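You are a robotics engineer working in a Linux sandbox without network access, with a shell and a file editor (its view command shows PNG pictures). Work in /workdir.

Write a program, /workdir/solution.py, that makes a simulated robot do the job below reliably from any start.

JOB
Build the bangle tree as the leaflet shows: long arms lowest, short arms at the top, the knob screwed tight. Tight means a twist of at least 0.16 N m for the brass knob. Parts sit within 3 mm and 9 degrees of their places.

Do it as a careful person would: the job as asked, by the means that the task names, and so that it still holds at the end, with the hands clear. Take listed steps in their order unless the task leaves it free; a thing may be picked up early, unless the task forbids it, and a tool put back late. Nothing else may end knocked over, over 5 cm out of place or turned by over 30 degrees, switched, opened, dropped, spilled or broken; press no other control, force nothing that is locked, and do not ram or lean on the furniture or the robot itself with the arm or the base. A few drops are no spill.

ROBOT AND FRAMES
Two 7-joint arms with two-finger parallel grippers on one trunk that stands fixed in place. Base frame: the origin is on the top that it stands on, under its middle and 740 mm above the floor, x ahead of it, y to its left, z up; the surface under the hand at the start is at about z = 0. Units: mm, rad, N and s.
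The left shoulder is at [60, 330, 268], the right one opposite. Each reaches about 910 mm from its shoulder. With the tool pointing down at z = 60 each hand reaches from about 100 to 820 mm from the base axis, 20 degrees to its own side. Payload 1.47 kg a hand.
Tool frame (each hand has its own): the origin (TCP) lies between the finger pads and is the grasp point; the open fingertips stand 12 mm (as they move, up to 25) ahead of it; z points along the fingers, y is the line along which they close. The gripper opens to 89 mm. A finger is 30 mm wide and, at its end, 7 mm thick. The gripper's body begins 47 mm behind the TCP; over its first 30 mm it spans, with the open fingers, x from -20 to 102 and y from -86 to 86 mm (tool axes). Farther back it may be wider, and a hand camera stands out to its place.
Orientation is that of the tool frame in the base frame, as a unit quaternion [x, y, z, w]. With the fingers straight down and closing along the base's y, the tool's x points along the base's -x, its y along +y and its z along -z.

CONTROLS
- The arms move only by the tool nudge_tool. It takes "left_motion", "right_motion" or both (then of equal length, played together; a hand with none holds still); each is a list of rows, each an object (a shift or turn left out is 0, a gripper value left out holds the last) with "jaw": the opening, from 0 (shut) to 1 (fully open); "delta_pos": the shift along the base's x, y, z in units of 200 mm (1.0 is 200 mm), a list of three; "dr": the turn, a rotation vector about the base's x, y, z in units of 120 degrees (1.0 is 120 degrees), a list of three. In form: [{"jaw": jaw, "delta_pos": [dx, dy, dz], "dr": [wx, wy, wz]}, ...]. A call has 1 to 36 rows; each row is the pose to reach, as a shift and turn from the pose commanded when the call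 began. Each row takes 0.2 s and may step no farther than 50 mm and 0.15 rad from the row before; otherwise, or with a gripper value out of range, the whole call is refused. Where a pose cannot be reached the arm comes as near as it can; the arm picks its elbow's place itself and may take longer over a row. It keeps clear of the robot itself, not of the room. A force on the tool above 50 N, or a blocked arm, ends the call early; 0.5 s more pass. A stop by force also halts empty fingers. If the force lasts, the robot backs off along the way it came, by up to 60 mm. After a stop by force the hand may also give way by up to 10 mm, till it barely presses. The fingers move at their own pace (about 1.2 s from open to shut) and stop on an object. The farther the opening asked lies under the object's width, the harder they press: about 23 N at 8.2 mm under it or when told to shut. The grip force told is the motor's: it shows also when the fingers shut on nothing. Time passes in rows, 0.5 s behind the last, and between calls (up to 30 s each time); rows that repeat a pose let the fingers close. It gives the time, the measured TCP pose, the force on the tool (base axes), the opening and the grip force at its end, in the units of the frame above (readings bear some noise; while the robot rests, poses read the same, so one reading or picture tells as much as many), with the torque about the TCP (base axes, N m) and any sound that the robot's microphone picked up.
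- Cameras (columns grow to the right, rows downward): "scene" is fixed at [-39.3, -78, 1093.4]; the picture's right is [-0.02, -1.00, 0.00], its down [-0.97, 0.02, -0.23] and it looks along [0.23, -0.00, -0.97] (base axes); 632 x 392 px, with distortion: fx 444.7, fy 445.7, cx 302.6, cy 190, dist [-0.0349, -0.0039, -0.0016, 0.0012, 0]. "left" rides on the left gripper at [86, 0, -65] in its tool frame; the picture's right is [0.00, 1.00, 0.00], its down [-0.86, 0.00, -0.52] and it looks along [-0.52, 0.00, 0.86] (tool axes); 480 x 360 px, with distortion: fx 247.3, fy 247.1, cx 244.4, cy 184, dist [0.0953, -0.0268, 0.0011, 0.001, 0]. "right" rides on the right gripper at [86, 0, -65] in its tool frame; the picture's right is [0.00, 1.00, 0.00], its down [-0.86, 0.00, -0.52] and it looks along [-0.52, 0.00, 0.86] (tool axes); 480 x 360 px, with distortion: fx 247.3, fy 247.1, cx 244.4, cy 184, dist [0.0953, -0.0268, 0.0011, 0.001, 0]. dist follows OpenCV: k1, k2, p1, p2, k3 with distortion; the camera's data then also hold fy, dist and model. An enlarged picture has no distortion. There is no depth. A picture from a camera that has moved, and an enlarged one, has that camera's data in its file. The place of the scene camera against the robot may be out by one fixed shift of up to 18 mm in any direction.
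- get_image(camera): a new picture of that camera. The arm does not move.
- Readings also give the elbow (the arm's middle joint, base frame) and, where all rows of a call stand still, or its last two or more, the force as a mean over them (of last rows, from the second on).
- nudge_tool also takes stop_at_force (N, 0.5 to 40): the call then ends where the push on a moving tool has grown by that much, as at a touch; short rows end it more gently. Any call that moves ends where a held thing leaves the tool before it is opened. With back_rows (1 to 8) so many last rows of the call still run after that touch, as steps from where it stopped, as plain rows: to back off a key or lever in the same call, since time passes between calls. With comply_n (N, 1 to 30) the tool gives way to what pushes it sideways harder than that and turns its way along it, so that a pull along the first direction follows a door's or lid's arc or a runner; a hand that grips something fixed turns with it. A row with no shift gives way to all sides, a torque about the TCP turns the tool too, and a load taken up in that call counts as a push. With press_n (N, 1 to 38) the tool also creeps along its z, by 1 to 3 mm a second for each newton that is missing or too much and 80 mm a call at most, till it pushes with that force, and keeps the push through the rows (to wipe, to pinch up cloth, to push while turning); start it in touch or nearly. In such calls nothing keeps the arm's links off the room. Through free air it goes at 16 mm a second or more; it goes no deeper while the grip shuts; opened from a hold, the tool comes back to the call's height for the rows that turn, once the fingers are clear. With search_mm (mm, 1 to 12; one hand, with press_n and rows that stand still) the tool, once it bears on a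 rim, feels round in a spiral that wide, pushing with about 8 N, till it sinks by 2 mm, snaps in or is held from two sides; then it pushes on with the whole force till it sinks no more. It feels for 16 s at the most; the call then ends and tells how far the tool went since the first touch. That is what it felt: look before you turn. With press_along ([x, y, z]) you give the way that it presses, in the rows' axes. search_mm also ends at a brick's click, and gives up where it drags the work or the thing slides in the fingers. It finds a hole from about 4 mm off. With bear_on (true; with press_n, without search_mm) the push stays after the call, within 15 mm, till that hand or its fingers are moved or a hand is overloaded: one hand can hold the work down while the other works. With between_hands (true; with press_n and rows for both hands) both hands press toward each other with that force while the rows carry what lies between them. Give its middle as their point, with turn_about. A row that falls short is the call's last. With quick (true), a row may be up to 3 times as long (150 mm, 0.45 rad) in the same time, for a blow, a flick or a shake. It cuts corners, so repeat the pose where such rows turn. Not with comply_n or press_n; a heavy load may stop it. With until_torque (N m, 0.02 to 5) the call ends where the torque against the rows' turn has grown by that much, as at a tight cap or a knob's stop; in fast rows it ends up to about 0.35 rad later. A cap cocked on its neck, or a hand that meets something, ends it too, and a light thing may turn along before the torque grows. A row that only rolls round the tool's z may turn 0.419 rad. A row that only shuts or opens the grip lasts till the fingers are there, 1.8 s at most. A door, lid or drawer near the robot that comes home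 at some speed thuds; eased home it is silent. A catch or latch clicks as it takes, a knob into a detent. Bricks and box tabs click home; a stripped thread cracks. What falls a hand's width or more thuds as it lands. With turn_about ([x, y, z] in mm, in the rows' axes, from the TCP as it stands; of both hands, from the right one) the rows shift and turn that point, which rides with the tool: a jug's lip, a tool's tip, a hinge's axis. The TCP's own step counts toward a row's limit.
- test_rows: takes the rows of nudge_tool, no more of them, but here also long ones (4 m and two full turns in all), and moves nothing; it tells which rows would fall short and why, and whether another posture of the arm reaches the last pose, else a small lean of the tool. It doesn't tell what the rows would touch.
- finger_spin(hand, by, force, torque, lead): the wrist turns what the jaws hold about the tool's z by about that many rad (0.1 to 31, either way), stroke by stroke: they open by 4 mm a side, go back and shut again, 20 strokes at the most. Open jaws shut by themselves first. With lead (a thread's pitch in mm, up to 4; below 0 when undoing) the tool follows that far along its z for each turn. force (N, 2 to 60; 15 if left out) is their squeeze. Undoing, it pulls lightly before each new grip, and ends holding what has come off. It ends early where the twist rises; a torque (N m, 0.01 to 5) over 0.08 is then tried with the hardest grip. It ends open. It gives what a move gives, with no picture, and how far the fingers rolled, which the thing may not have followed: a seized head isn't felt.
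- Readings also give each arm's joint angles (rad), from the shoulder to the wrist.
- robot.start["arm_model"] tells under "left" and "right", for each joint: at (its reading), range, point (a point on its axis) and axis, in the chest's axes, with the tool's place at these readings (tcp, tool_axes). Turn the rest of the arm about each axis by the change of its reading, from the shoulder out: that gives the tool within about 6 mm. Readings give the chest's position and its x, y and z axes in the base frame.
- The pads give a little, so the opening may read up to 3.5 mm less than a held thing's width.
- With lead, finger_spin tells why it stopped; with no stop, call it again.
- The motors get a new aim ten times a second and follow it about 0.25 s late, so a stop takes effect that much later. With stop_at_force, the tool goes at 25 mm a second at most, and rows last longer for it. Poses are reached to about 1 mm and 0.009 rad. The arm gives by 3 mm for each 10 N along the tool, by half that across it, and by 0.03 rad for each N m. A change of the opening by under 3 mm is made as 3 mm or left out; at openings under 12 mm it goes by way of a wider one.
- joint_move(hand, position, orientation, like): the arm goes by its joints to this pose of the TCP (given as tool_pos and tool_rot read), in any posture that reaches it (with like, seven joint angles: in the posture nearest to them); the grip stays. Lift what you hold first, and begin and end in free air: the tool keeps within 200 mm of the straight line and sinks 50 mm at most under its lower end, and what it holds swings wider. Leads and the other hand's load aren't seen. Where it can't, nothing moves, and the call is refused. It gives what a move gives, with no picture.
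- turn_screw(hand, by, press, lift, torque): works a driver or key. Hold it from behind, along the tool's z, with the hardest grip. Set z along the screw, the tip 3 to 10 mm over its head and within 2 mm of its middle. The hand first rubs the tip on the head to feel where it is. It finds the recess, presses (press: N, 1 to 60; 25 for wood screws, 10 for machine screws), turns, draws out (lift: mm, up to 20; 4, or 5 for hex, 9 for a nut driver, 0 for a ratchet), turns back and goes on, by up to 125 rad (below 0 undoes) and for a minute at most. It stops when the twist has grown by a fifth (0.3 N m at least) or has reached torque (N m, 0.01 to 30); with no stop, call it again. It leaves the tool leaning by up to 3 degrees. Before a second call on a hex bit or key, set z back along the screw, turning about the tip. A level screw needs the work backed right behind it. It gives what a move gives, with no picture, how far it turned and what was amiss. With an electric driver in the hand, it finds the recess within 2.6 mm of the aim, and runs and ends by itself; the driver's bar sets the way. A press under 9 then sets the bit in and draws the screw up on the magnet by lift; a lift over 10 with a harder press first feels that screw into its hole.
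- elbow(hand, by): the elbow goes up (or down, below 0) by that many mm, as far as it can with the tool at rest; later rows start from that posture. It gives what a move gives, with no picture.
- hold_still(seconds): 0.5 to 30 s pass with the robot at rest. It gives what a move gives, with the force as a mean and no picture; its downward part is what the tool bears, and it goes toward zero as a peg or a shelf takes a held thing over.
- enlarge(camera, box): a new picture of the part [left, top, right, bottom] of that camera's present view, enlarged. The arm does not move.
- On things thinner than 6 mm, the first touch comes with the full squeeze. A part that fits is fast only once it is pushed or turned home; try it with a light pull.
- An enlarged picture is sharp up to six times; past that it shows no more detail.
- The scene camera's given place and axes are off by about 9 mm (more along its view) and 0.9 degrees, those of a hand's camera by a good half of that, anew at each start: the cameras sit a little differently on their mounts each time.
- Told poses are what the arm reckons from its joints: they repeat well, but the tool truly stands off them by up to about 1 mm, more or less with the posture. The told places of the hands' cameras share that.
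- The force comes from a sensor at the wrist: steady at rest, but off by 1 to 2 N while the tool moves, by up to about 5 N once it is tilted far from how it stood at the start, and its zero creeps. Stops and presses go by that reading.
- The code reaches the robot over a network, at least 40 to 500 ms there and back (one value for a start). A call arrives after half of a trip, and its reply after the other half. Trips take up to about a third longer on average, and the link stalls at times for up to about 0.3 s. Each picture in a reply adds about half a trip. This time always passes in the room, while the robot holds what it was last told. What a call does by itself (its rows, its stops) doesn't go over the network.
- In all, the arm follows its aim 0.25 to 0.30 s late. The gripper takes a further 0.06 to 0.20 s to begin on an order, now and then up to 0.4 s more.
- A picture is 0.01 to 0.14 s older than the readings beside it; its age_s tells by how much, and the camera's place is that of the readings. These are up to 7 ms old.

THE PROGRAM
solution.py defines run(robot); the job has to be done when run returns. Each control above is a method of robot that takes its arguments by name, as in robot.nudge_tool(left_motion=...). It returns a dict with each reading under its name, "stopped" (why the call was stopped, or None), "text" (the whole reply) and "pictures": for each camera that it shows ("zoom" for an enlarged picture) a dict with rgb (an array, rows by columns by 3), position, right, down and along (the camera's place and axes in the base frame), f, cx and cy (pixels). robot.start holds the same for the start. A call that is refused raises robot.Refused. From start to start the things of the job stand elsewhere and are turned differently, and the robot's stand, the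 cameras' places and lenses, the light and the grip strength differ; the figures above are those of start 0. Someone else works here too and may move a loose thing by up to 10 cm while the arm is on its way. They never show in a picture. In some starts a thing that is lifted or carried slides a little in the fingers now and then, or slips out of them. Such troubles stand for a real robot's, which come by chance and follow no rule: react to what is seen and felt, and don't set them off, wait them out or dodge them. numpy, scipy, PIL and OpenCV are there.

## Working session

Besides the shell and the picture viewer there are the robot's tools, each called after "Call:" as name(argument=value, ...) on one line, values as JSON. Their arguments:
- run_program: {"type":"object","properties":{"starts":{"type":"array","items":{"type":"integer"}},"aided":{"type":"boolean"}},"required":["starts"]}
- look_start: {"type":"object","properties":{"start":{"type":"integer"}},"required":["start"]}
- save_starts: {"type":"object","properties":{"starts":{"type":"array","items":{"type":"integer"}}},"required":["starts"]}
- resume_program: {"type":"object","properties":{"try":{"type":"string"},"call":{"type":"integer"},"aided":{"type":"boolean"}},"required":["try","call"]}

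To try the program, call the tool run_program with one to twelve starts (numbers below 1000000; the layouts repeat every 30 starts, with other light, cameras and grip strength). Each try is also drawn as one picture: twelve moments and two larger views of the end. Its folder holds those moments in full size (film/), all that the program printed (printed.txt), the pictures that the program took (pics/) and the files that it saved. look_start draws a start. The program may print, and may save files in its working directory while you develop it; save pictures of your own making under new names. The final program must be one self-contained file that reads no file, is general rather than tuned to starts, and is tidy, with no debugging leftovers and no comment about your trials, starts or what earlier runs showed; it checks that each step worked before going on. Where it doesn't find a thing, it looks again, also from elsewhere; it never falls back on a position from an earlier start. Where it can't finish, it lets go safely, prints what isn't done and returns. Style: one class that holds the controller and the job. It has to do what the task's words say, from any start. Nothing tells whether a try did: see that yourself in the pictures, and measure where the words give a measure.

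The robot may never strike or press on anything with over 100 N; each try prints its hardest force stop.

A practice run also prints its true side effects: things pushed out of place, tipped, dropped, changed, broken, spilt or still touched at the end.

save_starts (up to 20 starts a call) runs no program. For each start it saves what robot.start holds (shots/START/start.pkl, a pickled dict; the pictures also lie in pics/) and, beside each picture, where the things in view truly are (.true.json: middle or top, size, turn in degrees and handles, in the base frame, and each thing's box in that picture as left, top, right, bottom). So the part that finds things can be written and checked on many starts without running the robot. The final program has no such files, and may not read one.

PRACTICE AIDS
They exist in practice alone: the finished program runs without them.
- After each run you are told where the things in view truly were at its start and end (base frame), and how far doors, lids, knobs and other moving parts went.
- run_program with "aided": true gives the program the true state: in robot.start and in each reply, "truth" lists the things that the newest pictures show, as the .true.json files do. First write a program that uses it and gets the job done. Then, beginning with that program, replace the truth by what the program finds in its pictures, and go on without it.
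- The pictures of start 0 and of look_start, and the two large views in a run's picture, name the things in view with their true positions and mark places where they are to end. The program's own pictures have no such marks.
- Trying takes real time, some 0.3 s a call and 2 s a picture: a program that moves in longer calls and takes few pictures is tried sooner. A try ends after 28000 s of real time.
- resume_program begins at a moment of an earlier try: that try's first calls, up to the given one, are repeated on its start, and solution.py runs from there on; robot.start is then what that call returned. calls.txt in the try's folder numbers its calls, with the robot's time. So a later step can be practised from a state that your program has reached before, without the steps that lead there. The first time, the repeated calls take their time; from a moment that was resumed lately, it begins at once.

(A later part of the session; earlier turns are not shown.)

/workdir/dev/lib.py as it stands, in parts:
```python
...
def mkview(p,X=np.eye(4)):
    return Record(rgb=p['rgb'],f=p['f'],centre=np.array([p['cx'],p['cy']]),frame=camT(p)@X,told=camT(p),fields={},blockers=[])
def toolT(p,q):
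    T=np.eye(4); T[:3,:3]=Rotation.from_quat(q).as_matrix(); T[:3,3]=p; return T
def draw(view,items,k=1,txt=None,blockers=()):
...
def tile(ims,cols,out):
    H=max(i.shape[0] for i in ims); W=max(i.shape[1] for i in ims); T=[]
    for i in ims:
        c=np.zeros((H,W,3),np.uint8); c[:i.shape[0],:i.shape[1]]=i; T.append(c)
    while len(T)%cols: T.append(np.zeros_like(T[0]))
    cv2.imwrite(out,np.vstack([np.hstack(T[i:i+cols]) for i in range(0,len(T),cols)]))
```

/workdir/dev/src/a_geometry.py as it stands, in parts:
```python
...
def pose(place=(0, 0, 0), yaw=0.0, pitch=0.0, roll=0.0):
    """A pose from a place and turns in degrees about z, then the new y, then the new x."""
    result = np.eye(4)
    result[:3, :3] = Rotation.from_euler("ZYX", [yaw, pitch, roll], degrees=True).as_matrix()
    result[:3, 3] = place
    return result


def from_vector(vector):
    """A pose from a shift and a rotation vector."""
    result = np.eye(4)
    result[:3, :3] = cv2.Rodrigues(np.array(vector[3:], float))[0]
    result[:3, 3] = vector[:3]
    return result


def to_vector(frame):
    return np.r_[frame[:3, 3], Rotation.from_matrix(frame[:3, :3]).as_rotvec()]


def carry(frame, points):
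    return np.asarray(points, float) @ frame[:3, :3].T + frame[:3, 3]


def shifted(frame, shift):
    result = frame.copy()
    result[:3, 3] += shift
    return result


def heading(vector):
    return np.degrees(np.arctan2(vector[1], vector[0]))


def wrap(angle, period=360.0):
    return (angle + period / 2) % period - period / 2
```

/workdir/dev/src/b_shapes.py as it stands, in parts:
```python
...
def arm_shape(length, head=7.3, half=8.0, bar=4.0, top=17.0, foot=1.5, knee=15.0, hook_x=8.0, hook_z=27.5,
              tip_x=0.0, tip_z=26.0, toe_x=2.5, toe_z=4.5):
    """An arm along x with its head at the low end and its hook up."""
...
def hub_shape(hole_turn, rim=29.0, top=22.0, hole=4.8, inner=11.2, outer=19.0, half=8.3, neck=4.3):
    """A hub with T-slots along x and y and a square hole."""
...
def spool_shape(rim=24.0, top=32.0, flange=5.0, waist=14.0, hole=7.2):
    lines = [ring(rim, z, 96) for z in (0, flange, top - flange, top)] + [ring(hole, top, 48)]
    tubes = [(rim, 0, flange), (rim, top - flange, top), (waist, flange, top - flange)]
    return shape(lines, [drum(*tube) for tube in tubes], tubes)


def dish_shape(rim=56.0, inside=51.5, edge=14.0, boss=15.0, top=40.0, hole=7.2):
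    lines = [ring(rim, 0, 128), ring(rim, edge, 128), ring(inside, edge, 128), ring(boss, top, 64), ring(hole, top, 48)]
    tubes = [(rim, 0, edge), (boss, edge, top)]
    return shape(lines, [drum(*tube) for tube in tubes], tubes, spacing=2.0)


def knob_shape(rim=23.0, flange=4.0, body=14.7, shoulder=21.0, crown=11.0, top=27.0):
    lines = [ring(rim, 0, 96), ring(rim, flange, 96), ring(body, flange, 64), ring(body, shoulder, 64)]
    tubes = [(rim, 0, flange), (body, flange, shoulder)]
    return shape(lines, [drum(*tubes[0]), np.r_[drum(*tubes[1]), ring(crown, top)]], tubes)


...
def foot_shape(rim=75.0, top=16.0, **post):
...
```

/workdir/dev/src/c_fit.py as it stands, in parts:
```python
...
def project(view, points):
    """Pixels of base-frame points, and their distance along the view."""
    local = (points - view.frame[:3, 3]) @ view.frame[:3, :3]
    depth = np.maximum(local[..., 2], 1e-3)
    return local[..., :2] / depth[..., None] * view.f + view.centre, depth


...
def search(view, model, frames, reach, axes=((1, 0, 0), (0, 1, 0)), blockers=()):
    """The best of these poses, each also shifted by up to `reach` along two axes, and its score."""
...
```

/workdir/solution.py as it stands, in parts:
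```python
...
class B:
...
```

```bash
cd /workdir && cat > dev/t1.py <<'EOF'
from lib import *
S=pickle.load(open('runs/006_start0/store.pkl','rb'))
items={'pale':(hub_shape(0),pose((301,-228,0),79),90),'dark':(hub_shape(45),pose((248,-384,0),7),90),'spool':(spool_shape(),pose((219,-268,0)),0),
 'dish':(dish_shape(),pose((429,-261,0)),0),'knob':(knob_shape(),pose((410,-435,0)),0),'long':(arm_shape(103),pose((391,71,0),3),1),'med':(arm_shape(84),pose((426,267,0),-115),1),
 'short':(arm_shape(65),pose((226,81,0),-29),1),'foot':(foot_shape(),pose((303,-72,0),58),1)}
ims=[]
for n,(m,T,per) in items.items():
    for k in range(2 if n not in('long','foot','short') else 3):
        v=mkview(S[f'{n}{k}'][1]); t=time.time()
        T1,sc=search(v,m,[T@pose(yaw=a) for a in ((-4,0,4) if per else (0,))],20)
        T1,sc=search(v,m,[T1@pose(yaw=a) for a in ((-2,0,2) if per else (0,))],3)
        t1=time.time()-t
        r=fit([v],m,T1,[10,10,8,.02,.02,.1],width=2.5)
        print(n,k,round(sc,2),to_vector(inv(T)@r.frame)*[1,1,1,57.3,57.3,57.3],round(r.share,2),r.count,round(t1,2),round(time.time()-t-t1,2))
        ims.append(draw(v,[(m,r.frame)],txt=f'{n}{k}'))
tile(ims[:12],4,'pics/a.png'); tile(ims[12:],3,'pics/b.png')
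EOF
python3 dev/t1.py
```

```text
pale 0 0.56 [ 7.39  2.63 -6.6  -0.38 -0.57  0.33] 1.0 349 0.09 0.04
pale 1 0.53 [ 8.23 -2.36 -5.02 -0.31 -0.37  0.63] 0.98 432 0.07 0.04
dark 0 0.45 [ 0.31  7.34 -6.99  0.42 -0.75  0.31] 0.95 332 0.07 0.04
dark 1 0.41 [ 3.45  6.74 -6.63  0.43 -0.49  0.57] 0.96 420 0.08 0.04
spool 0 0.65 [-2.51  8.05 -6.07  0.6  -0.48  0.  ] 0.87 244 0.05 0.03
spool 1 0.53 [ 2.11  7.53 -6.34  0.39 -0.4  -0.  ] 0.91 256 0.05 0.03
dish 0 0.54 [-3.24  7.22 -5.76  0.48 -0.83 -0.  ] 0.8 324 0.04 0.03
dish 1 0.5 [ 3.65  6.74 -5.66  0.09 -0.31 -0.  ] 0.67 304 0.04 0.03
knob 0 0.64 [ 6.31  4.17 -6.2   0.19  1.01  0.  ] 0.74 156 0.04 0.03
knob 1 0.54 [12.45  3.74 -6.16  0.1  -1.41 -0.  ] 0.78 187 0.05 0.03
long 0 0.9 [  3.03   1.54 -11.6   -0.44  -0.16   0.04] 0.97 277 0.06 0.03
long 1 0.83 [ 7.94  1.62 -4.03 -0.44  0.64  0.33] 0.94 328 0.06 0.03
long 2 0.66 [ 4.91 -9.19 -5.19  1.74 -0.63  0.56] 0.84 299 0.06 0.03
med 0 0.8 [ -3.2    2.22 -11.57  -0.6    0.5   -0.41] 0.95 230 0.06 0.03
med 1 0.54 [-4.47  5.72 -3.1  -1.03 -0.92 -1.22] 0.84 263 0.06 0.03
short 0 0.79 [ -0.95   6.2  -10.78  -0.04  -0.27  -0.35] 0.92 180 0.06 0.03
short 1 0.74 [ 3.84  8.24 -4.25 -0.39  0.86  0.56] 0.91 235 0.07 0.03
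short 2 0.81 [ 9.37 -1.14 -4.31  0.88  0.53  0.08] 0.93 236 0.06 0.03
foot 0 0.63 [ 6.28  4.5  -9.24 -0.12 -0.67 -0.03] 0.94 192 0.06 0.03
foot 1 0.68 [ 7.71  0.65 -8.02  0.15 -0.3   0.49] 0.91 401 0.06 0.05
foot 2 0.79 [ 8.62  2.85 -5.98  0.01 -0.13  0.28] 0.95 461 0.06 0.04
```

View /workdir/pics/a.png

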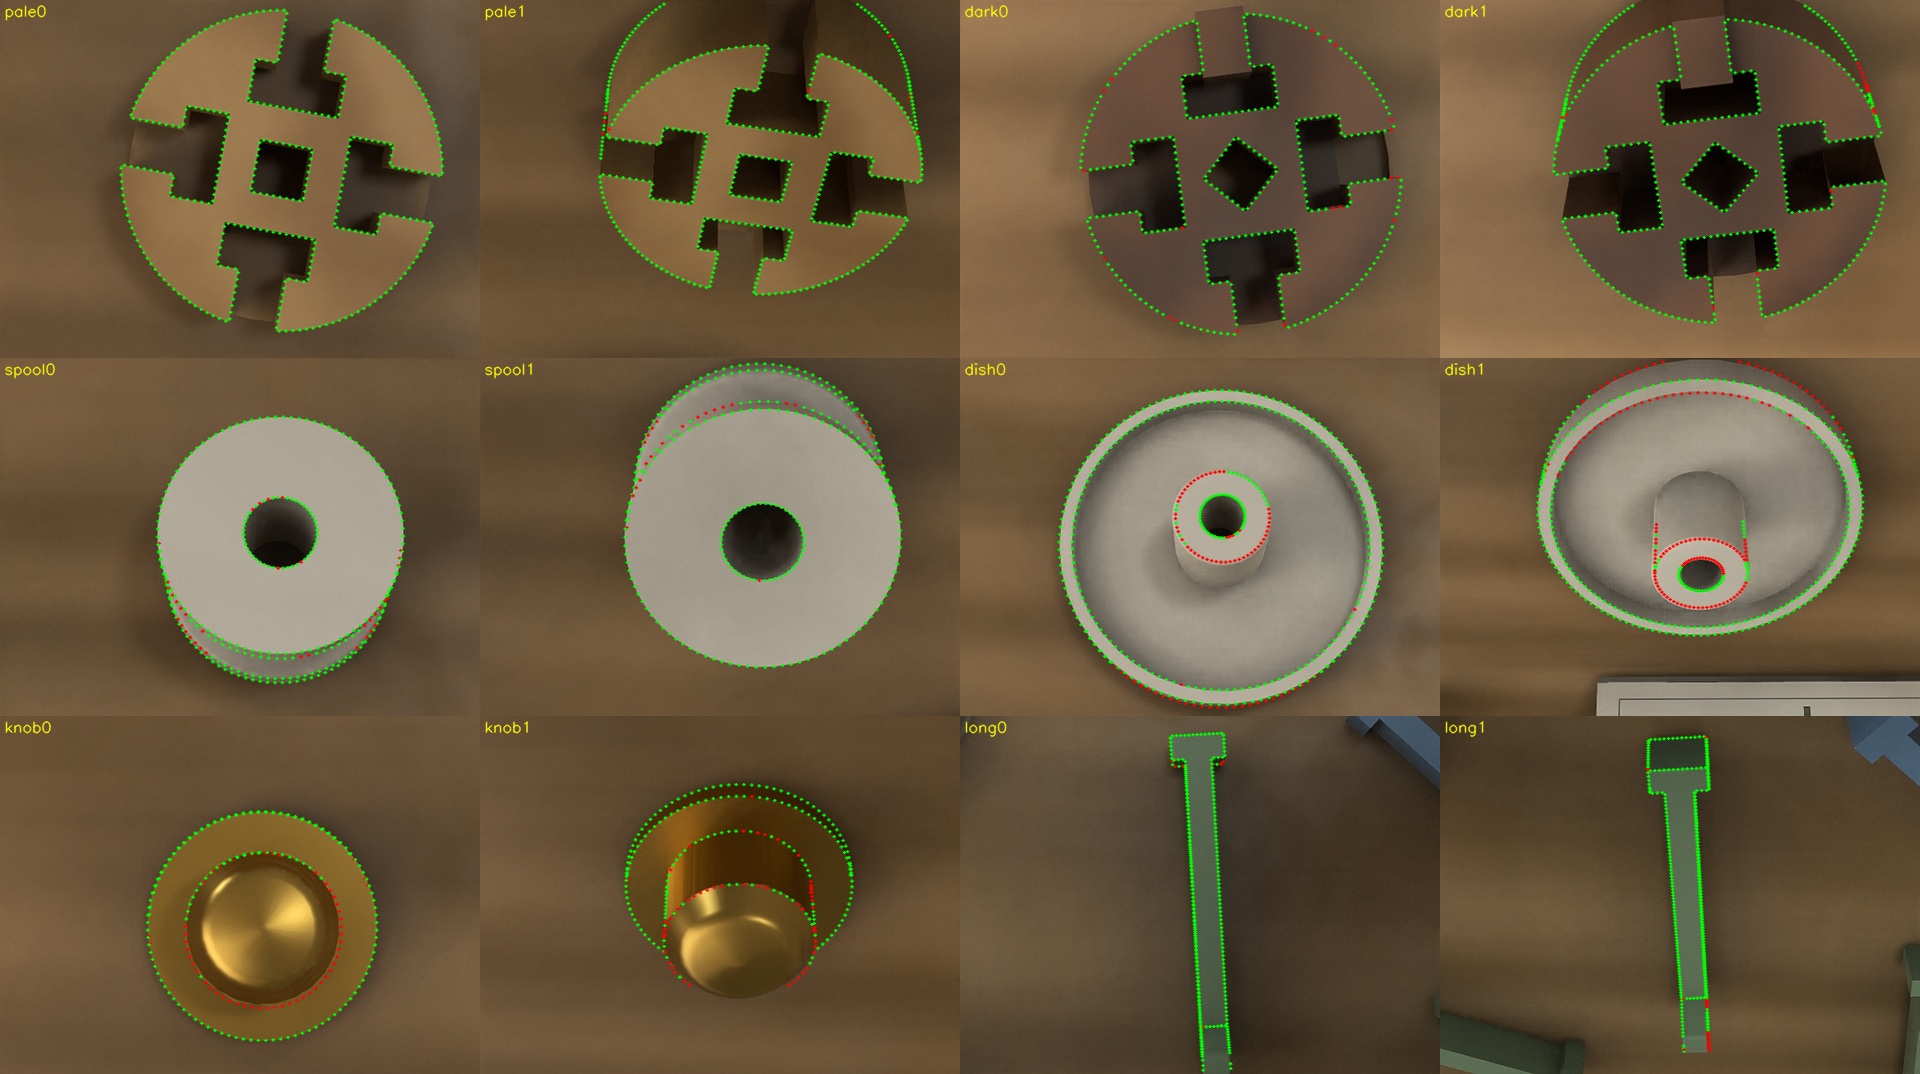

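```bash
cd /workdir && cat > dev/src/e_kinematics.py <<'EOF'
# ------------------------------------------------------------------ the robot's arms

def tool_pose(place, yaw, lean=0.0):
    """Fingers down, the camera toward `yaw`, the gripper's body leaning toward the camera's side."""
    return pose(place, yaw, lean, 180)


def arm_chain(model, chest):
    tool = pose(np.add(model["tcp"], chest))
    tool[:3, :3] = Rotation.from_matrix(np.transpose(model["tool_axes"])).as_matrix()
    axes = np.array(model["axis"], float)
    return Record(points=np.add(model["point"], chest), axes=axes / norm(axes, axis=1)[:, None],
                  at=np.array(model["at"]), limits=np.array(model["range"]), tool=tool)


def forward(chain, joints):
    """For rows of joint angles: the tool's poses, and a point and the axis of every joint."""
    frames, points, axes = np.tile(np.eye(4), (len(joints), 1, 1)), [], []
    for point, axis, angles in zip(chain.points, chain.axes, (joints - chain.at).T):
        points.append(frames[:, :3, :3] @ point + frames[:, :3, 3])
        axes.append(frames[:, :3, :3] @ axis)
        turn = np.tile(np.eye(4), (len(joints), 1, 1))
        turn[:, :3, :3] = Rotation.from_rotvec(angles[:, None] * axis).as_matrix()
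        turn[:, :3, 3] = point - turn[:, :3, :3] @ point
        frames = frames @ turn
    return frames @ chain.tool, np.stack(points, 1), np.stack(axes, 1)


def posture(chain, frames):
    """Elbow-up joint angles for these tool poses, the joints' places, and whether each is within reach."""
    frames = np.array(frames)
    toward = frames[:, :3, 3] - 200 * frames[:, :3, 2] - chain.points[0]
    bearing = np.arctan2(toward[:, 1], toward[:, 0])
    twist = wrap(np.arctan2(-frames[:, 0, 1], frames[:, 1, 1]) * -1 + 0 * bearing, 2 * np.pi)
    joints = np.tile([0, 0, 0, 1.2, 0, 1.2, 0], (len(frames), 1))
    side = np.sign(chain.axes[0, 2])
    joints[:, 0] = side * bearing
    joints[:, 6] = -side * wrap(np.arctan2(frames[:, 0, 1], -frames[:, 1, 1]) * 1.0 - bearing, 2 * np.pi)
    for _ in range(14):
        tools, points, axes = forward(chain, joints)
        turns = Rotation.from_matrix(frames[:, :3, :3] @ tools[:, :3, :3].transpose(0, 2, 1)).as_rotvec()
        errors = np.c_[(frames[:, :3, 3] - tools[:, :3, 3]) / 300, turns]
        slopes = np.concatenate([np.cross(axes, tools[:, None, :3, 3] - points) / 300, axes], 2)
        slopes[:, 2] = 0
        steps = (slopes @ np.linalg.solve(slopes.transpose(0, 2, 1) @ slopes + 1e-3 * np.eye(6), errors[..., None]))[..., 0]
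        joints = joints + steps / np.maximum(1, np.abs(steps).max(1, keepdims=True) / 0.5)
    joints[:, 6] = wrap(joints[:, 6], 2 * np.pi)
    inside = ((joints > chain.limits[:, 0] + 0.1) & (joints < chain.limits[:, 1] - 0.1)).all(1)
    easy = (joints[:, 3] > 0.2) & (joints[:, 3] < 2.55) & (joints[:, 5] > 0.2)
    return joints, points, inside & easy & (norm(errors, axis=1) < 0.003)


EOF
python3 - <<'EOF'
import re
p='/workdir/dev/src/e_kinematics.py'
s=open(p).read()
s=s.replace("    twist = wrap(np.arctan2(-frames[:, 0, 1], frames[:, 1, 1]) * -1 + 0 * bearing, 2 * np.pi)\n","")
s=s.replace("-frames[:, 1, 1]) * 1.0 - bearing","-frames[:, 1, 1]) - bearing")
open(p,'w').write(s)
EOF
cat > dev/t2.py <<'EOF'
from lib import *
for s in (0,4):
  d=pickle.load(open(f'shots/{s}/start.pkl','rb'))
  for h,y in(('left',330),('right',-330)):
    ch=arm_chain(d['arm_model'][h],d['chest position'])
    T=toolT(d[h+'_tool_pos'],d[h+'_tool_rot'])
    print(h,d[h+'_joint angles'],posture(ch,[T])[0])
    R=np.arange(80,800,40); t=time.time()
    for yaw,lean in((0,0),(90,0),(0,35),(160,35),(90,35)):
        q,P,ok=posture(ch,[tool_pose((60+r,y,25),yaw,lean) for r in R])
        print(yaw,lean,R[ok],q[ok][[0,-1]].tolist() and q[ok][0],q[ok][-1])
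    print(time.time()-t)
EOF
python3 dev/t2.py
```

```text
left [0.763, -0.302, -0.12, 2.03, -0.035, 1.412, -2.487] [[ 0.62 -0.3   0.    2.03  0.    1.41 -2.52]]
0 0 [400 440 480 520 560 600 640 680 720] [0.   0.18 0.   2.51 0.   0.45 0.  ] [ 0.    1.25  0.    0.65 -0.    1.24  0.  ]
90 0 [400 440 480 520 560 600 640 680 720] [0.   0.18 0.   2.51 0.   0.45 1.57] [ 0.    1.25  0.    0.65 -0.    1.24  1.57]
0 35 [240 280 320 360 400 440 480 520 560] [0.   0.18 0.   2.52 0.   1.05 0.  ] [0.   1.2  0.   0.75 0.   1.8  0.  ]
160 35 [440 480 720 760] [0.03 0.25 0.   2.45 2.24 0.23 0.62] [0.   0.99 0.   1.35 0.74 0.29 2.14]
90 35 [360 400 440 480 520 560 600 640 680] [-0.27  0.22  0.    2.48  0.85  0.83  0.58] [-0.18  1.12  0.    0.97  0.64  1.25  1.12]
0.0494542121887207
right [1.302, -0.75, -0.714, 2.135, -0.463, 1.614, -2.428] [[ 0.22 -0.49  0.    2.16 -0.    1.47 -2.92]]
0 0 [400 440 480 520 560 600 640 680 720] [-0.    0.18  0.    2.51 -0.    0.45 -0.  ] [-0.    1.25  0.    0.65 -0.    1.24 -0.  ]
90 0 [400 440 480 520 560 600 640 680 720] [-0.    0.18  0.    2.51 -0.    0.45 -1.57] [-0.    1.25  0.    0.65 -0.    1.24 -1.57]
0 35 [240 280 320 360 400 440 480 520 560] [-0.    0.18  0.    2.52 -0.    1.05 -0.  ] [-0.    1.2   0.    0.75 -0.    1.8  -0.  ]
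160 35 [440 480 720 760] [-0.03  0.25  0.    2.45 -2.24  0.23 -0.62] [-0.    0.99  0.    1.35 -0.74  0.3  -2.14]
90 35 [360 400 440 480 520 560 600 640 680] [ 0.27  0.22  0.    2.48 -0.85  0.83 -0.58] [ 0.18  1.12  0.    0.97 -0.64  1.25 -1.12]
0.048192501068115234
left [-1.03, -0.3, 0.609, 2.231, 0.185, 1.168, 2.627] [[-0.36 -0.24  0.    2.23  0.    1.15  2.78]]
0 0 [400 440 480 520 560 600 640 680 720] [-0.    0.18  0.    2.51  0.    0.45 -0.  ] [ 0.    1.25  0.    0.65 -0.    1.24 -0.  ]
90 0 [400 440 480 520 560 600 640 680 720] [0.   0.18 0.   2.51 0.   0.45 1.57] [ 0.    1.25  0.    0.65 -0.    1.24  1.57]
0 35 [240 280 320 360 400 440 480 520 560] [-0.    0.18  0.    2.53 -0.    1.05 -0.  ] [ 0.    1.2   0.    0.75 -0.    1.8  -0.  ]
160 35 [440 480 720 760] [0.03 0.25 0.   2.45 2.24 0.23 0.62] [0.   0.99 0.   1.35 0.74 0.29 2.14]
90 35 [360 400 440 480 520 560 600 640 680] [-0.27  0.22  0.    2.48  0.85  0.83  0.58] [-0.18  1.12  0.    0.97  0.64  1.25  1.12]
0.0474853515625
right [0.354, 0.314, 0.339, 1.415, -0.106, 1.429, -2.45] [[ 0.63  0.3   0.    1.42 -0.    1.42 -2.52]]
0 0 [400 440 480 520 560 600 640 680 720] [ 0.    0.18  0.    2.51  0.    0.45 -0.  ] [ 0.    1.25  0.    0.65  0.    1.24 -0.  ]
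90 0 [400 440 480 520 560 600 640 680 720] [ 0.    0.18  0.    2.51  0.    0.45 -1.57] [ 0.    1.25  0.    0.65  0.    1.24 -1.57]
0 35 [240 280 320 360 400 440 480 520 560] [ 0.    0.18  0.    2.52  0.    1.05 -0.  ] [0.   1.2  0.   0.75 0.   1.8  0.  ]
160 35 [440 480 720 760] [-0.03  0.25  0.    2.45 -2.24  0.23 -0.62] [-0.    0.99  0.    1.35 -0.74  0.3  -2.14]
90 35 [360 400 440 480 520 560 600 640 680] [ 0.27  0.22  0.    2.48 -0.85  0.83 -0.58] [ 0.18  1.12  0.    0.97 -0.64  1.25 -1.12]
0.04687690734863281
```

```bash
cd /workdir && mv dev/src/e_kinematics.py dev/old_kinematics.py && cat > dev/src/e_paths.py <<'EOF'
# ------------------------------------------------------------------ paths

def tool_pose(place, yaw, lean=0.0):
    """Fingers down, the camera toward `yaw`, the gripper's body leaning toward the camera's side."""
    return pose(place, yaw, lean, 180)


def tool_yaw(tool):
    return heading(tool[:3, 1]) + 90


def between(a, b, share):
    turn = Rotation.from_matrix(b[:3, :3] @ a[:3, :3].T).as_rotvec()
    result = from_vector(np.r_[0, 0, 0, turn * share]) @ a
    result[:3, 3] = a[:3, 3] + (b[:3, 3] - a[:3, 3]) * share
    return result


def gap(a, b):
    """The distance and the angle between two poses."""
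    step = to_vector(inv(a) @ b)
    return norm(step[:3]), norm(step[3:])


def polar(base, tool):
    """Radius, bearing, height and the camera's direction against that bearing, about an arm's base."""
    offset = tool[:2, 3] - base
    return np.array([norm(offset), heading(offset), tool[2, 3], wrap(tool_yaw(tool) - heading(offset))])


def swing(base, a, b):
    """Poses from a to b that go round the arm's base and never turn the camera through the wrist's stop."""
    first, last = polar(base, a), polar(base, b)
    slants = [pose(yaw=-tool_yaw(tool)) @ shifted(tool, -tool[:3, 3]) for tool in (a, b)]
    count = int(max(abs(last - first) / (150, 20, 150, 60))) + 1
    poses = []
    for share in np.arange(1, count + 1) / count:
        radius, bearing, height, twist = first + (last - first) * share
        place = carry(pose((*base, height), bearing), (radius, 0, 0))
        poses.append(pose(place, bearing + twist) @ between(*slants, share))
    return poses


def paced(poses, stride):
    """Poses for one row each along a path, easing in and out."""
    lengths = [max(far / stride, angle / 0.13, 1e-6) for far, angle in map(gap, poses[:-1], poses[1:])]
    marks = np.r_[0, np.cumsum(lengths)]
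    count = int(np.ceil(marks[-1])) + (2 if marks[-1] > 0.3 else 0)
    speeds = np.minimum(np.minimum(np.arange(count), np.arange(count)[::-1]) + 1, 3)
    places = np.interp(np.cumsum(speeds) / speeds.sum() * marks[-1], marks, np.arange(len(poses)))
    legs = np.minimum(places.astype(int), len(poses) - 2)
    return [between(poses[leg], poses[leg + 1], place - leg) for leg, place in zip(legs, places)]


def as_rows(start, poses):
    turns = np.unwrap([[0.0]])
    return [{"delta_pos": ((goal[:3, 3] - start[:3, 3]) / 200).tolist(),
             "dr": (Rotation.from_matrix(goal[:3, :3] @ start[:3, :3].T).as_rotvec() / np.radians(120)).tolist()}
            for goal in poses]


EOF
sed -i '/turns = np.unwrap/d' dev/src/e_paths.py
cat > dev/probe_head.py <<'EOF'
import pickle
CAMERA = np.array([[0, -0.8562, -0.5166, 86.3], [1, 0, 0, 0], [0, -0.5166, 0.8562, -65.2], [0, 0, 0, 1.0]])
BASE={'left':np.array([60,330.]),'right':np.array([60,-330.])}
class P:
    def __init__(s,robot): s.robot=robot; s.o=robot.start; s.store={}
    def call(s,name,**kw):
        s.o=getattr(s.robot,name)(**kw); return s.o
    def tool(s,h):
        T=pose(s.o[h+'_tool_pos']); T[:3,:3]=Rotation.from_quat(s.o[h+'_tool_rot']).as_matrix(); return T
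    def note(s,tag=''):
        print(tag,'|'.join(l for l in s.o['text'].split('\n') if not l.startswith(('left_','right_','chest'))))
    def follow(s,h,poses,stride=42,jaw=None,**kw):
        rows=paced([s.tool(h)]+list(poses),stride); start=s.tool(h)
        for i in range(0,len(rows),22):
            r=as_rows(start,rows[i:i+22]); start=rows[i:i+22][-1]
            if jaw is not None: r[0]['jaw']=jaw
            s.call('nudge_tool',**{h+'_motion':r},**kw)
            if s.o['stopped']: s.note('STOP'); return False
        g=gap(s.tool(h),poses[-1])
        if g[0]>1.5: s.note(f'OFF {g}')
        return True
    def go(s,h,T,**kw): return s.follow(h,swing(BASE[h],s.tool(h),T),**kw)
    def home(s,h,bearing,r=400,z=380,twist=0):
        side=1 if h=='right' else -1
        T=tool_pose(carry(pose((*BASE[h],z),bearing),(r,0,0)),bearing+twist); t=s.o['time_s']
        like=[side*np.radians(bearing),-0.05,0,1.8,0,1.4,-side*np.radians(twist)]
        try: s.call('joint_move',hand=h,position=T[:3,3].tolist(),orientation=Rotation.from_matrix(T[:3,:3]).as_quat().tolist(),like=like)
        except s.robot.Refused as e: print('refused',e); return
        s.note('joint_move'); print(s.o['time_s']-t,gap(T,s.tool(h)),s.o[h+'_joint angles'])
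    def grip(s,h,jaw):
        o=s.call('nudge_tool',**{h+'_motion':[{'jaw':jaw}]}); print('grip',h,jaw,o[h+'_opening'],o[h+'_finger_force'],o[h+'_contact_force'],o['stopped'])
    def shot(s,h,name,corners,pad=12):
        v=Record(frame=s.tool(h)@CAMERA,f=247.3,centre=np.array([244.,184.]))
        uv,z=project(v,np.array(corners,float)); m=pad*247/z.mean(); lo,hi=uv.min(0)-m,uv.max(0)+m
        half=min(240,max(40,(hi-lo)[0]/2,(hi-lo)[1]/1.5))*np.array([1,.75]); c=np.clip((lo+hi)/2,half,np.array([480,360])-half)
        q=s.robot.enlarge(camera=h,box=np.r_[c-half,c+half].tolist())['pictures']['zoom']
        s.store[name]=(h,q,{k:v for k,v in s.o.items() if k!='pictures'})
    def save(s): pickle.dump(s.store,open('store.pkl','wb'))
def look_pose(target,dist,yaw,lean):
    T=tool_pose((0,0,0),yaw,lean); C=T@CAMERA
    return shifted(T,np.array(target,float)-C[:3,2]*dist-C[:3,3])
EOF
cat > dev/p1.py <<'EOF'
def run(robot):
    p=P(robot)
    for h in('left','right'):
        T=p.tool(h); T[2,3]=380; p.follow(h,[T])
    p.home('left',70); p.home('right',-10)
    def views(h,name,model,T,vs,zc=None):
        C=carry(T,model.corners); c=(C.min(0)+C.max(0))/2
        b=heading(c[:2]-BASE[h])
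        for k,(tw,lean,d) in enumerate(vs):
            G=look_pose(c,d,b+tw,lean)
            if G[2,3]<235 or p.tool(h)[2,3]<235:
                A=p.tool(h); A[2,3]=max(A[2,3],zc); p.follow(h,[A]); B=G.copy(); B[2,3]=max(G[2,3],zc); p.go(h,B); p.follow(h,[G])
            else: p.go(h,G)
            p.shot(h,f'{name}_{h}_{k}',C); print(name,k,G[:3,3].round(),p.o[h+'_joint angles'],np.round(gap(G,p.tool(h)),4))
    F=pose((303,-72,0),58)
    V=[(0,-25,330),(0,0,330),(70,5,330),(140,-10,330),(70,-30,300),(-70,-30,300),(-70,5,330),(-140,-10,330)]
    views('right','foot',foot_shape(),F,V,260)
    V=[(0,-10,230),(100,12,260),(-100,0,230)]
    views('right','dish',dish_shape(),pose((429,-261,0)),V,260)
    views('right','knob',knob_shape(),pose((411,-435,0)),[(0,-10,200),(-50,25,230),(-100,0,200)],200)
    views('right','dark',hub_shape(45),pose((248,-384,0),7),[(0,-10,200),(-50,25,230),(-100,0,200)],200)
    views('right','spool',spool_shape(),pose((219,-268,0)),[(0,-10,200),(-50,25,230),(-100,0,200)],200)
    T=p.tool('right'); T[2,3]=380; p.follow('right',[T])
    p.home('right',-80); p.home('left',0)
    V=[(0,-25,330),(0,0,330),(70,5,330),(140,-10,330),(70,-30,300),(-70,-30,300),(-70,5,330),(-140,-10,330)]
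    views('left','foot',foot_shape(),F,V,260)
    V=[(0,-10,220),(90,10,260),(-150,10,240),(-70,0,230)]
    views('left','long',arm_shape(103),pose((469,154,0),4),V,260)
    views('left','med',arm_shape(84),pose((426,267,0),-115),V,260)
    views('left','short',arm_shape(65),pose((226,81,0),-29),[(-20,-10,220),(90,10,260),(150,0,240)],260)
    p.save()
EOF
cat dev/src/{a,b,c,e}_*.py dev/probe_head.py dev/p1.py > solution.py && python3 -c "import solution"
```

```text
(no output)
```

Call:
run_program(starts=[0])

```text
start 0: the program ran to its end; ended at 254 s after 135 calls; force stops 0; side effects: none; picture: runs/011_start0/film.png
truly, at the start (base frame, mm): marble foot middle [303.0, -72.0, 98.0], turned 58.0 degrees; pin dish middle [429.0, -261.0, 20.0], turned 165.0 degrees; pale hub middle [118.0, -210.0, 11.0], turned 179.0 degrees; long arm middle [454.0, -16.0, 14.0], turned -113.0 degrees; long arm middle [391.0, 71.0, 14.0], turned 3.0 degrees; long arm middle [469.0, 154.0, 14.0], turned 4.0 degrees; long arm middle [541.0, 238.0, 14.0], turned 171.0 degrees; spool middle [551.0, -411.0, 16.0], turned -8.0 degrees; dark hub middle [248.0, -384.0, 11.0], turned 7.0 degrees; medium arm middle [426.0, 267.0, 14.0], turned -115.0 degrees; medium arm middle [331.0, 296.0, 14.0], turned -159.0 degrees; medium arm middle [122.0, -5.0, 14.0], turned -1.0 degrees; medium arm middle [121.0, 60.0, 14.0], turned 18.0 degrees; spool middle [219.0, -268.0, 16.0], turned -12.0 degrees; pale hub middle [301.0, -228.0, 11.0], turned 79.0 degrees; short arm middle [226.0, 81.0, 14.0], turned -29.0 degrees
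truly, at the end (base frame, mm): marble foot middle [303.0, -72.0, 98.0], turned 58.0 degrees; pin dish middle [429.0, -261.0, 20.0], turned 165.0 degrees; pale hub middle [118.0, -210.0, 11.0], turned 179.0 degrees; long arm middle [454.0, -16.0, 14.0], turned -113.0 degrees; long arm middle [391.0, 71.0, 14.0], turned 3.0 degrees; long arm middle [469.0, 154.0, 14.0], turned 4.0 degrees; long arm middle [541.0, 238.0, 14.0], turned 171.0 degrees; spool middle [551.0, -411.0, 16.0], turned -8.0 degrees; dark hub middle [248.0, -384.0, 11.0], turned 7.0 degrees; medium arm middle [426.0, 267.0, 14.0], turned -115.0 degrees; medium arm middle [331.0, 296.0, 14.0], turned -159.0 degrees; medium arm middle [122.0, -5.0, 14.0], turned -1.0 degrees; medium arm middle [121.0, 60.0, 14.0], turned 18.0 degrees; spool middle [219.0, -268.0, 16.0], turned -12.0 degrees; pale hub middle [301.0, -228.0, 11.0], turned 79.0 degrees; short arm middle [226.0, 81.0, 14.0], turned -29.0 degrees
 joint 2, 4 at its end (1 is at the shoulder); short by 5.0 mm and 0.0 rad)|right joints allow a turn about the tool's z of: [2.269, -2.618]
spool 0 [ 217. -269.  123.] [1.199, -2.018, -0.859, 3.163, -0.983, 1.885, 0.799] [5.0704 0.0057]
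spool 1 [ 294. -309.  122.] [1.326, -1.255, -1.306, 2.597, -0.759, 1.564, 1.262] [0.3424 0.0075]
spool 2 [ 222. -285.  122.] [0.778, -1.353, -0.62, 3.114, -0.613, 1.374, 2.131] [0.3068 0.0038]
joint_move time_s: 130.7
3.5999999999999943 (np.float64(0.9623788146789388), np.float64(0.003731424763591442)) [-1.363, -0.248, -0.028, 1.862, -0.009, 1.527, 0.005]
joint_move time_s: 133.1
2.4000000000000057 (np.float64(0.9486832980504959), np.float64(0.006324534238612181)) [-0.005, -0.25, 0.005, 1.866, 0.0, 1.527, -0.003]
foot 0 [295. -59. 330.] [0.52, -0.456, 0.433, 2.295, 0.29, 0.843, -0.209] [1.18   0.0107]
foot 1 [ 347. -144.  315.] [0.545, 0.311, 0.593, 1.456, -0.171, 1.428, 0.108] [0.8678 0.0049]
foot 2 [404. -52. 307.] [0.445, 0.171, 0.4, 1.614, 0.005, 1.415, 1.037] [0.6692 0.0042]
foot 3 [310. -27. 326.] [0.539, -0.037, 0.475, 1.778, -0.098, 1.532, 2.436] [0.2063 0.0053]
foot 4 [267. -79. 298.] [0.695, -0.145, 0.611, 2.053, -0.469, 1.206, 1.665] [0.5858 0.0038]
foot 5 [326. -44. 298.] [1.515, -0.162, -0.752, 2.051, 0.443, 1.197, -1.646] [0.3777 0.003 ]
foot 6 [ 239. -152.  307.] [1.66, 0.18, -0.456, 1.609, 0.002, 1.415, -1.037] [0.6431 0.0035]
foot 7 [260. -57. 326.] [1.511, -0.04, -0.468, 1.782, 0.091, 1.529, -2.435] [0.2736 0.006 ]
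long 0 [474. 150. 141.] [0.958, -0.051, -0.55, 2.417, -0.049, 0.59, 0.037] [0.9603 0.0021]
long 1 [499. 220. 162.] [0.73, 0.061, -0.567, 2.176, 0.253, 0.972, 1.169] [0.1659 0.0075]
long 2 [408. 145. 147.] [1.201, -0.283, -0.677, 2.56, -0.438, 0.707, -2.176] [0.6242 0.0019]
long 3 [467. 120. 147.] [1.021, 0.075, -0.55, 2.215, 0.051, 0.864, -1.192] [0.779  0.0029]
med 0 [433. 267. 141.] [0.709, -0.333, -0.564, 2.655, -0.302, 0.618, 0.218] [0.7985 0.0038]
med 1 [440. 341. 162.] [0.374, -0.195, -0.475, 2.428, 0.098, 0.937, 1.255] [0.5638 0.0037]
med 2 [370. 246. 147.] [1.105, -0.684, -0.791, 2.752, -0.77, 0.923, -1.894] [0.3249 0.0054]
med 3 [434. 236. 147.] [0.993, -0.227, -0.738, 2.468, -0.199, 0.853, -0.99] [0.9495 0.002 ]
short 0 [226.  77. 141.] [1.101, -0.604, -0.169, 2.889, -0.049, 0.688, -0.337] [0.5266 0.0054]
short 1 [287. 124. 162.] [0.618, -0.429, 0.012, 2.648, 0.202, 1.0, 1.098] [0.7519 0.008 ]
short 2 [223. 120. 155.] [0.433, -0.728, 0.476, 2.815, 0.368, 1.028, 2.246] [0.736  0.0048]
```

```bash
cd /workdir && head -c 2600 runs/011_start0/printed.txt; cat > dev/t3.py <<'EOF'
from lib import *
S=pickle.load(open('runs/011_start0/store.pkl','rb'))
CAMERA = np.array([[0, -0.8562, -0.5166, 86.3], [1, 0, 0, 0], [0, -0.5166, 0.8562, -65.2], [0, 0, 0, 1.0]])
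m=foot_shape(); F=pose((303,-72,0),58); ims=[]
for h in('right','left'):
    obs=[]
    for k in range(8):
        _,q,o=S[f'foot_{h}_{k}']; v=mkview(q); tool=toolT(o[h+'_tool_pos'],o[h+'_tool_rot'])
        print('told mount',to_vector(inv(CAMERA)@inv(tool)@v.frame)*[1,1,1,57.3,57.3,57.3],end=' ')
        T1,sc=search(v,m,[F],20); r=fit([v],m,T1,[10,10,8,.02,.02,.1],width=4); r=fit([v],m,r.frame,[10,10,8,.02,.02,.1],width=1)
        print(round(r.share,2),r.count,np.sqrt(np.diag(inv(r.information)))*[1,1,1,57.3,57.3,57.3])
        ims.append(draw(v,[(m,r.frame)])); obs.append((v.frame,tool@CAMERA,inv(v.frame)@r.frame,r.information))
    for which in(0,1):
        def res(x,raw=False):
            X=from_vector(x[:6]); G=pose((x[6],x[7],0),x[8]); out=[]
            for ob in obs:
                e=to_vector(inv(ob[which]@X@ob[2])@G)
                C=inv(ob[3])+np.diag(np.array([.3,.3,.3,.001,.001,.001])**2)
                out.append(e if raw else np.linalg.cholesky(inv(C)).T@e)
            return np.array(out) if raw else np.concatenate(out)
        s=least_squares(res,np.r_[np.zeros(6),303,-72,58]); print(h,which,s.cost,s.x*[1,1,1,57.3,57.3,57.3,1,1,1],np.sqrt(np.diag(inv(s.jac.T@s.jac)))*[1,1,1,57.3,57.3,57.3,1,1,1])
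        print(res(s.x,True)*[1,1,1,57.3,57.3,57.3])
tile(ims[:8],4,'pics/a.png')
EOF
python3 dev/t3.py
```

```text
joint_move time_s: 6.5
3.8 (np.float64(0.8859027308095504), np.float64(0.006383110218355426)) [-1.18, -0.248, -0.04, 1.862, -0.003, 1.529, 0.002]
joint_move time_s: 10.1
3.5999999999999996 (np.float64(0.615679073841953), np.float64(0.0028424845406477446)) [-0.164, -0.25, -0.01, 1.866, 0.0, 1.524, 0.0]
foot 0 [292. -83. 330.] [0.396, -0.89, 0.305, 2.566, 0.353, 1.028, -0.293] [1.0554 0.0079]
foot 1 [361. -11. 315.] [0.253, -0.162, 0.511, 1.944, 0.091, 1.339, -0.072] [0.5928 0.0089]
foot 2 [257.  20. 307.] [0.489, -0.264, 0.538, 2.04, 0.058, 1.377, -1.038] [0.8651 0.0048]
foot 3 [258. -77. 326.] [0.682, -0.429, 0.108, 2.154, 0.154, 1.553, -2.496] [0.1584 0.0026]
foot 4 [ 319. -104.  298.] [0.426, -0.487, -0.04, 2.372, 0.524, 1.33, -1.791] [0.2844 0.0071]
foot 5 [270. -58. 298.] [-0.293, -1.326, 0.974, 2.36, 0.613, 1.395, 0.747] [0.3476 0.0046]
foot 6 [ 397. -113.  307.] [-0.792, -0.552, 1.044, 2.009, 0.518, 1.525, 0.517] [0.7806 0.0029]
foot 7 [ 300. -117.  326.] [-0.794, -1.133, 0.894, 2.089, 0.642, 1.862, 1.562] [0.4501 0.0041]
dish 0 [ 438. -259.  155.] [-0.593, -0.415, 0.785, 2.609, 0.469, 0.707, -0.356] [0.9007 0.0072]
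dish 1 [ 401. -186.  164.] [-0.239, -0.307, 0.723, 2.485, -0.009, 0.913, -1.471] [0.4824 0.0042]
dish 2 [ 429. -294.  152.] [-1.058, -0.513, 1.112, 2.485, 0.555, 0.976, 1.223] [0.5624 0.0046]
knob 0 [ 409. -435.  121.] [-0.82, -0.335, 0.571, 2.721, 0.328, 0.552, -0.237] [0.9721 0.0029]
knob 1 [ 445. -513.  119.] [-1.047, 0.305, 0.518, 2.019, 0.11, 1.21, 0.583] [1.2215 0.0021]
knob 2 [ 403. -450.  120.] [-1.052, -0.236, 0.717, 2.569, 0.229, 0.77, 1.522] [0.6691 0.006 ]
dark 0 [ 246. -384.  118.] [0.387, -1.672, -0.883, 3.157, -0.988, 1.522, 0.675] [0.9048 0.0067]
OFF (np.float64(1.5614098290186575), np.float64(0.0034820189116397202)) time_s: 95.2|right joints allow a turn about the tool's z of: [2.443, -4.887]
dark 1 [ 283. -462.  117.] [0.71, -1.018, -1.335, 2.559, -0.653, 1.396, 1.155] [1.3816 0.0082]
dark 2 [ 241. -399.  117.] [0.127, -1.115, -0.602, 3.067, -0.581, 1.18, 2.101] [0.4298 0.0044]
OFF (np.float64(5.070422598974133), np.float64(0.005699171404011659)) time_s: 111.6|right hand out of reach, approached as far as the arm can: row 4 (row 4: joint 2, 4 at its end (1 is at the shoulder); short by 5.0 mm and 0.0 rad)|right joints allow a turn about the tool's z of: [2.269, -2.618]
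spool 0 [ 217. -269.  123.] [1.199, -2.018, -0.859, 3.163, -0.983, 1.885, 0.799] [5.0704 0.0057]
spool 1 [ 294. -309.  122.] [1.326, -1.255, -1.306, 2.597, -0.759, 1.564, 1.262] [0.3424 0.0075]
spool 2 [ 222. -285.  122.] [0.778, -1.353, -0.62, 3.114, -0told mount [ 0.48  0.31 -0.03 -0.15 -0.11  0.09] 0.84 167 [0.06 0.05 0.2  0.02 0.03 1.14]
told mount [ 0.02  1.3  -0.37  0.05 -0.05  0.06] 0.74 501 [0.1  0.04 0.19 0.02 0.06 0.35]
told mount [-0.07  0.73 -0.17  0.09 -0.1   0.04] 0.93 627 [0.06 0.09 0.18 0.05 0.03 0.4 ]
told mount [-0.27 -0.15 -0.71 -0.03 -0.06  0.02] 0.88 403 [0.05 0.06 0.18 0.04 0.03 0.49]
told mount [-0.23 -0.02 -0.78 -0.07 -0.03 -0.13] 0.94 192 [0.05 0.05 0.17 0.02 0.02 0.92]
told mount [ 0.4  -0.02 -0.18 -0.07 -0.04  0.02] 0.93 189 [0.05 0.05 0.17 0.02 0.02 0.95]
told mount [ 0.69  0.48 -0.65  0.1   0.01  0.03] 0.7 479 [0.05 0.12 0.2  0.08 0.02 0.36]
told mount [ 0.25 -0.47 -0.4  -0.12  0.02  0.04] 0.89 411 [0.06 0.05 0.18 0.02 0.03 0.39]
right 0 183.17417694371812 [ -4.44   2.05  -9.07   0.3   -0.6    0.3  302.4  -72.95  58.34] [0.25 0.21 0.13 0.03 0.04 0.08 0.11 0.11 0.19]
[[ 0.26  0.03  0.3  -0.01 -0.1   0.9 ]
 [-0.14 -0.4  -0.16 -0.06  0.07  3.57]
 [-0.03 -0.19  0.07 -0.18  0.08  0.77]
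 [-0.16 -0.13 -0.33  0.   -0.07  0.73]
 [ 0.02  0.28 -0.03  0.17 -0.14  0.79]
 [ 0.09  0.11  0.29 -0.06 -0.07  0.52]
 [-0.06  0.13  0.07  0.08 -0.15 -5.21]
 [ 0.16  0.12 -0.01  0.13 -0.12  0.22]]
right 1 185.6146097055735 [ -4.23   2.03  -9.55   0.25  -0.65   0.36 302.79 -72.54  58.31] [0.25 0.21 0.13 0.03 0.04 0.08 0.11 0.11 0.19]
[[-0.28  0.28 -0.05  0.07 -0.01  0.83]
 [-0.1  -0.23  0.14 -0.07 -0.02  3.55]
 [ 0.04  0.09 -0.21 -0.04  0.05  0.73]
 [-0.28 -0.32 -0.21  0.   -0.04  0.74]
 [ 0.28  0.22  0.27  0.14 -0.15  0.95]
 [ 0.29  0.1  -0.01 -0.04 -0.05  0.53]
 [-0.4  -0.76 -0.03 -0.07 -0.13 -5.18]
 [ 0.51  0.53 -0.1   0.21 -0.15  0.23]]
told mount [-0.32 -0.84  0.11 -0.    0.1   0.12] 0.92 183 [0.05 0.05 0.18 0.03 0.03 1.23]
told mount [-0.38 -0.03  0.25  0.05 -0.09 -0.01] 0.92 624 [0.05 0.08 0.19 0.05 0.03 0.37]
told mount [ 0.19 -0.32 -0.1  -0.02 -0.03  0.03] 0.88 593 [0.08 0.09 0.19 0.05 0.05 0.44]
told mount [ 0.34  0.13  0.38 -0.07 -0.02  0.14] 0.89 448 [0.06 0.05 0.18 0.02 0.04 0.35]
told mount [ 0.29 -0.16  0.07 -0.06  0.07  0.1 ] 0.89 181 [0.05 0.05 0.18 0.02 0.02 1.11]
told mount [-0.46 -0.54  0.41 -0.09  0.04 -0.01] 0.93 189 [0.05 0.05 0.17 0.02 0.02 1.04]
told mount [-0.25 -0.31  0.78 -0.09  0.01  0.08] 0.9 618 [0.11 0.04 0.19 0.02 0.07 0.33]
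told mount [-0.38  0.16  0.5  -0.08 -0.01 -0.05] 0.88 429 [0.05 0.07 0.19 0.07 0.02 0.33]
left 0 59.858496480043954 [  0.45  -2.61 -13.7    0.15  -0.44  -0.14 302.5  -72.42  56.89] [0.26 0.22 0.13 0.03 0.04 0.08 0.11 0.11 0.18]
[[ 0.12  0.12 -0.07 -0.02 -0.04 -2.39]
 [-0.28 -0.02 -0.16  0.08 -0.08 -0.63]
 [-0.37  0.32 -0.26  0.06  0.07 -1.11]
 [ 0.01  0.06 -0.07 -0.09  0.06 -0.57]
 [ 0.35 -0.18  0.33 -0.12 -0.14 -1.18]
 [ 0.05  0.03  0.23  0.03  0.03 -0.64]
 [ 0.07 -0.16  0.05 -0.02 -0.11  2.74]
 [ 0.11 -0.06  0.12  0.14  0.01 -0.87]]
left 1 67.5665099559373 [ -0.09  -2.76 -13.36   0.11  -0.35  -0.31 302.13 -72.06  57.12] [0.26 0.22 0.13 0.03 0.04 0.08 0.11 0.11 0.18]
[[-0.57 -0.14  0.04 -0.04  0.02 -2.44]
 [ 0.44 -0.51 -0.34 -0.04 -0.1  -0.62]
 [ 0.05  0.36 -0.12  0.02  0.07 -1.1 ]
 [-0.19  0.14  0.02 -0.11  0.08 -0.66]
 [-0.12 -0.14  0.58 -0.11 -0.13 -1.21]
 [ 0.04  0.31  0.14 -0.02 -0.01 -0.56]
 [ 0.57  0.33 -0.27  0.06 -0.16  2.74]
 [-0.09 -0.24  0.14  0.09  0.05 -0.77]]
```

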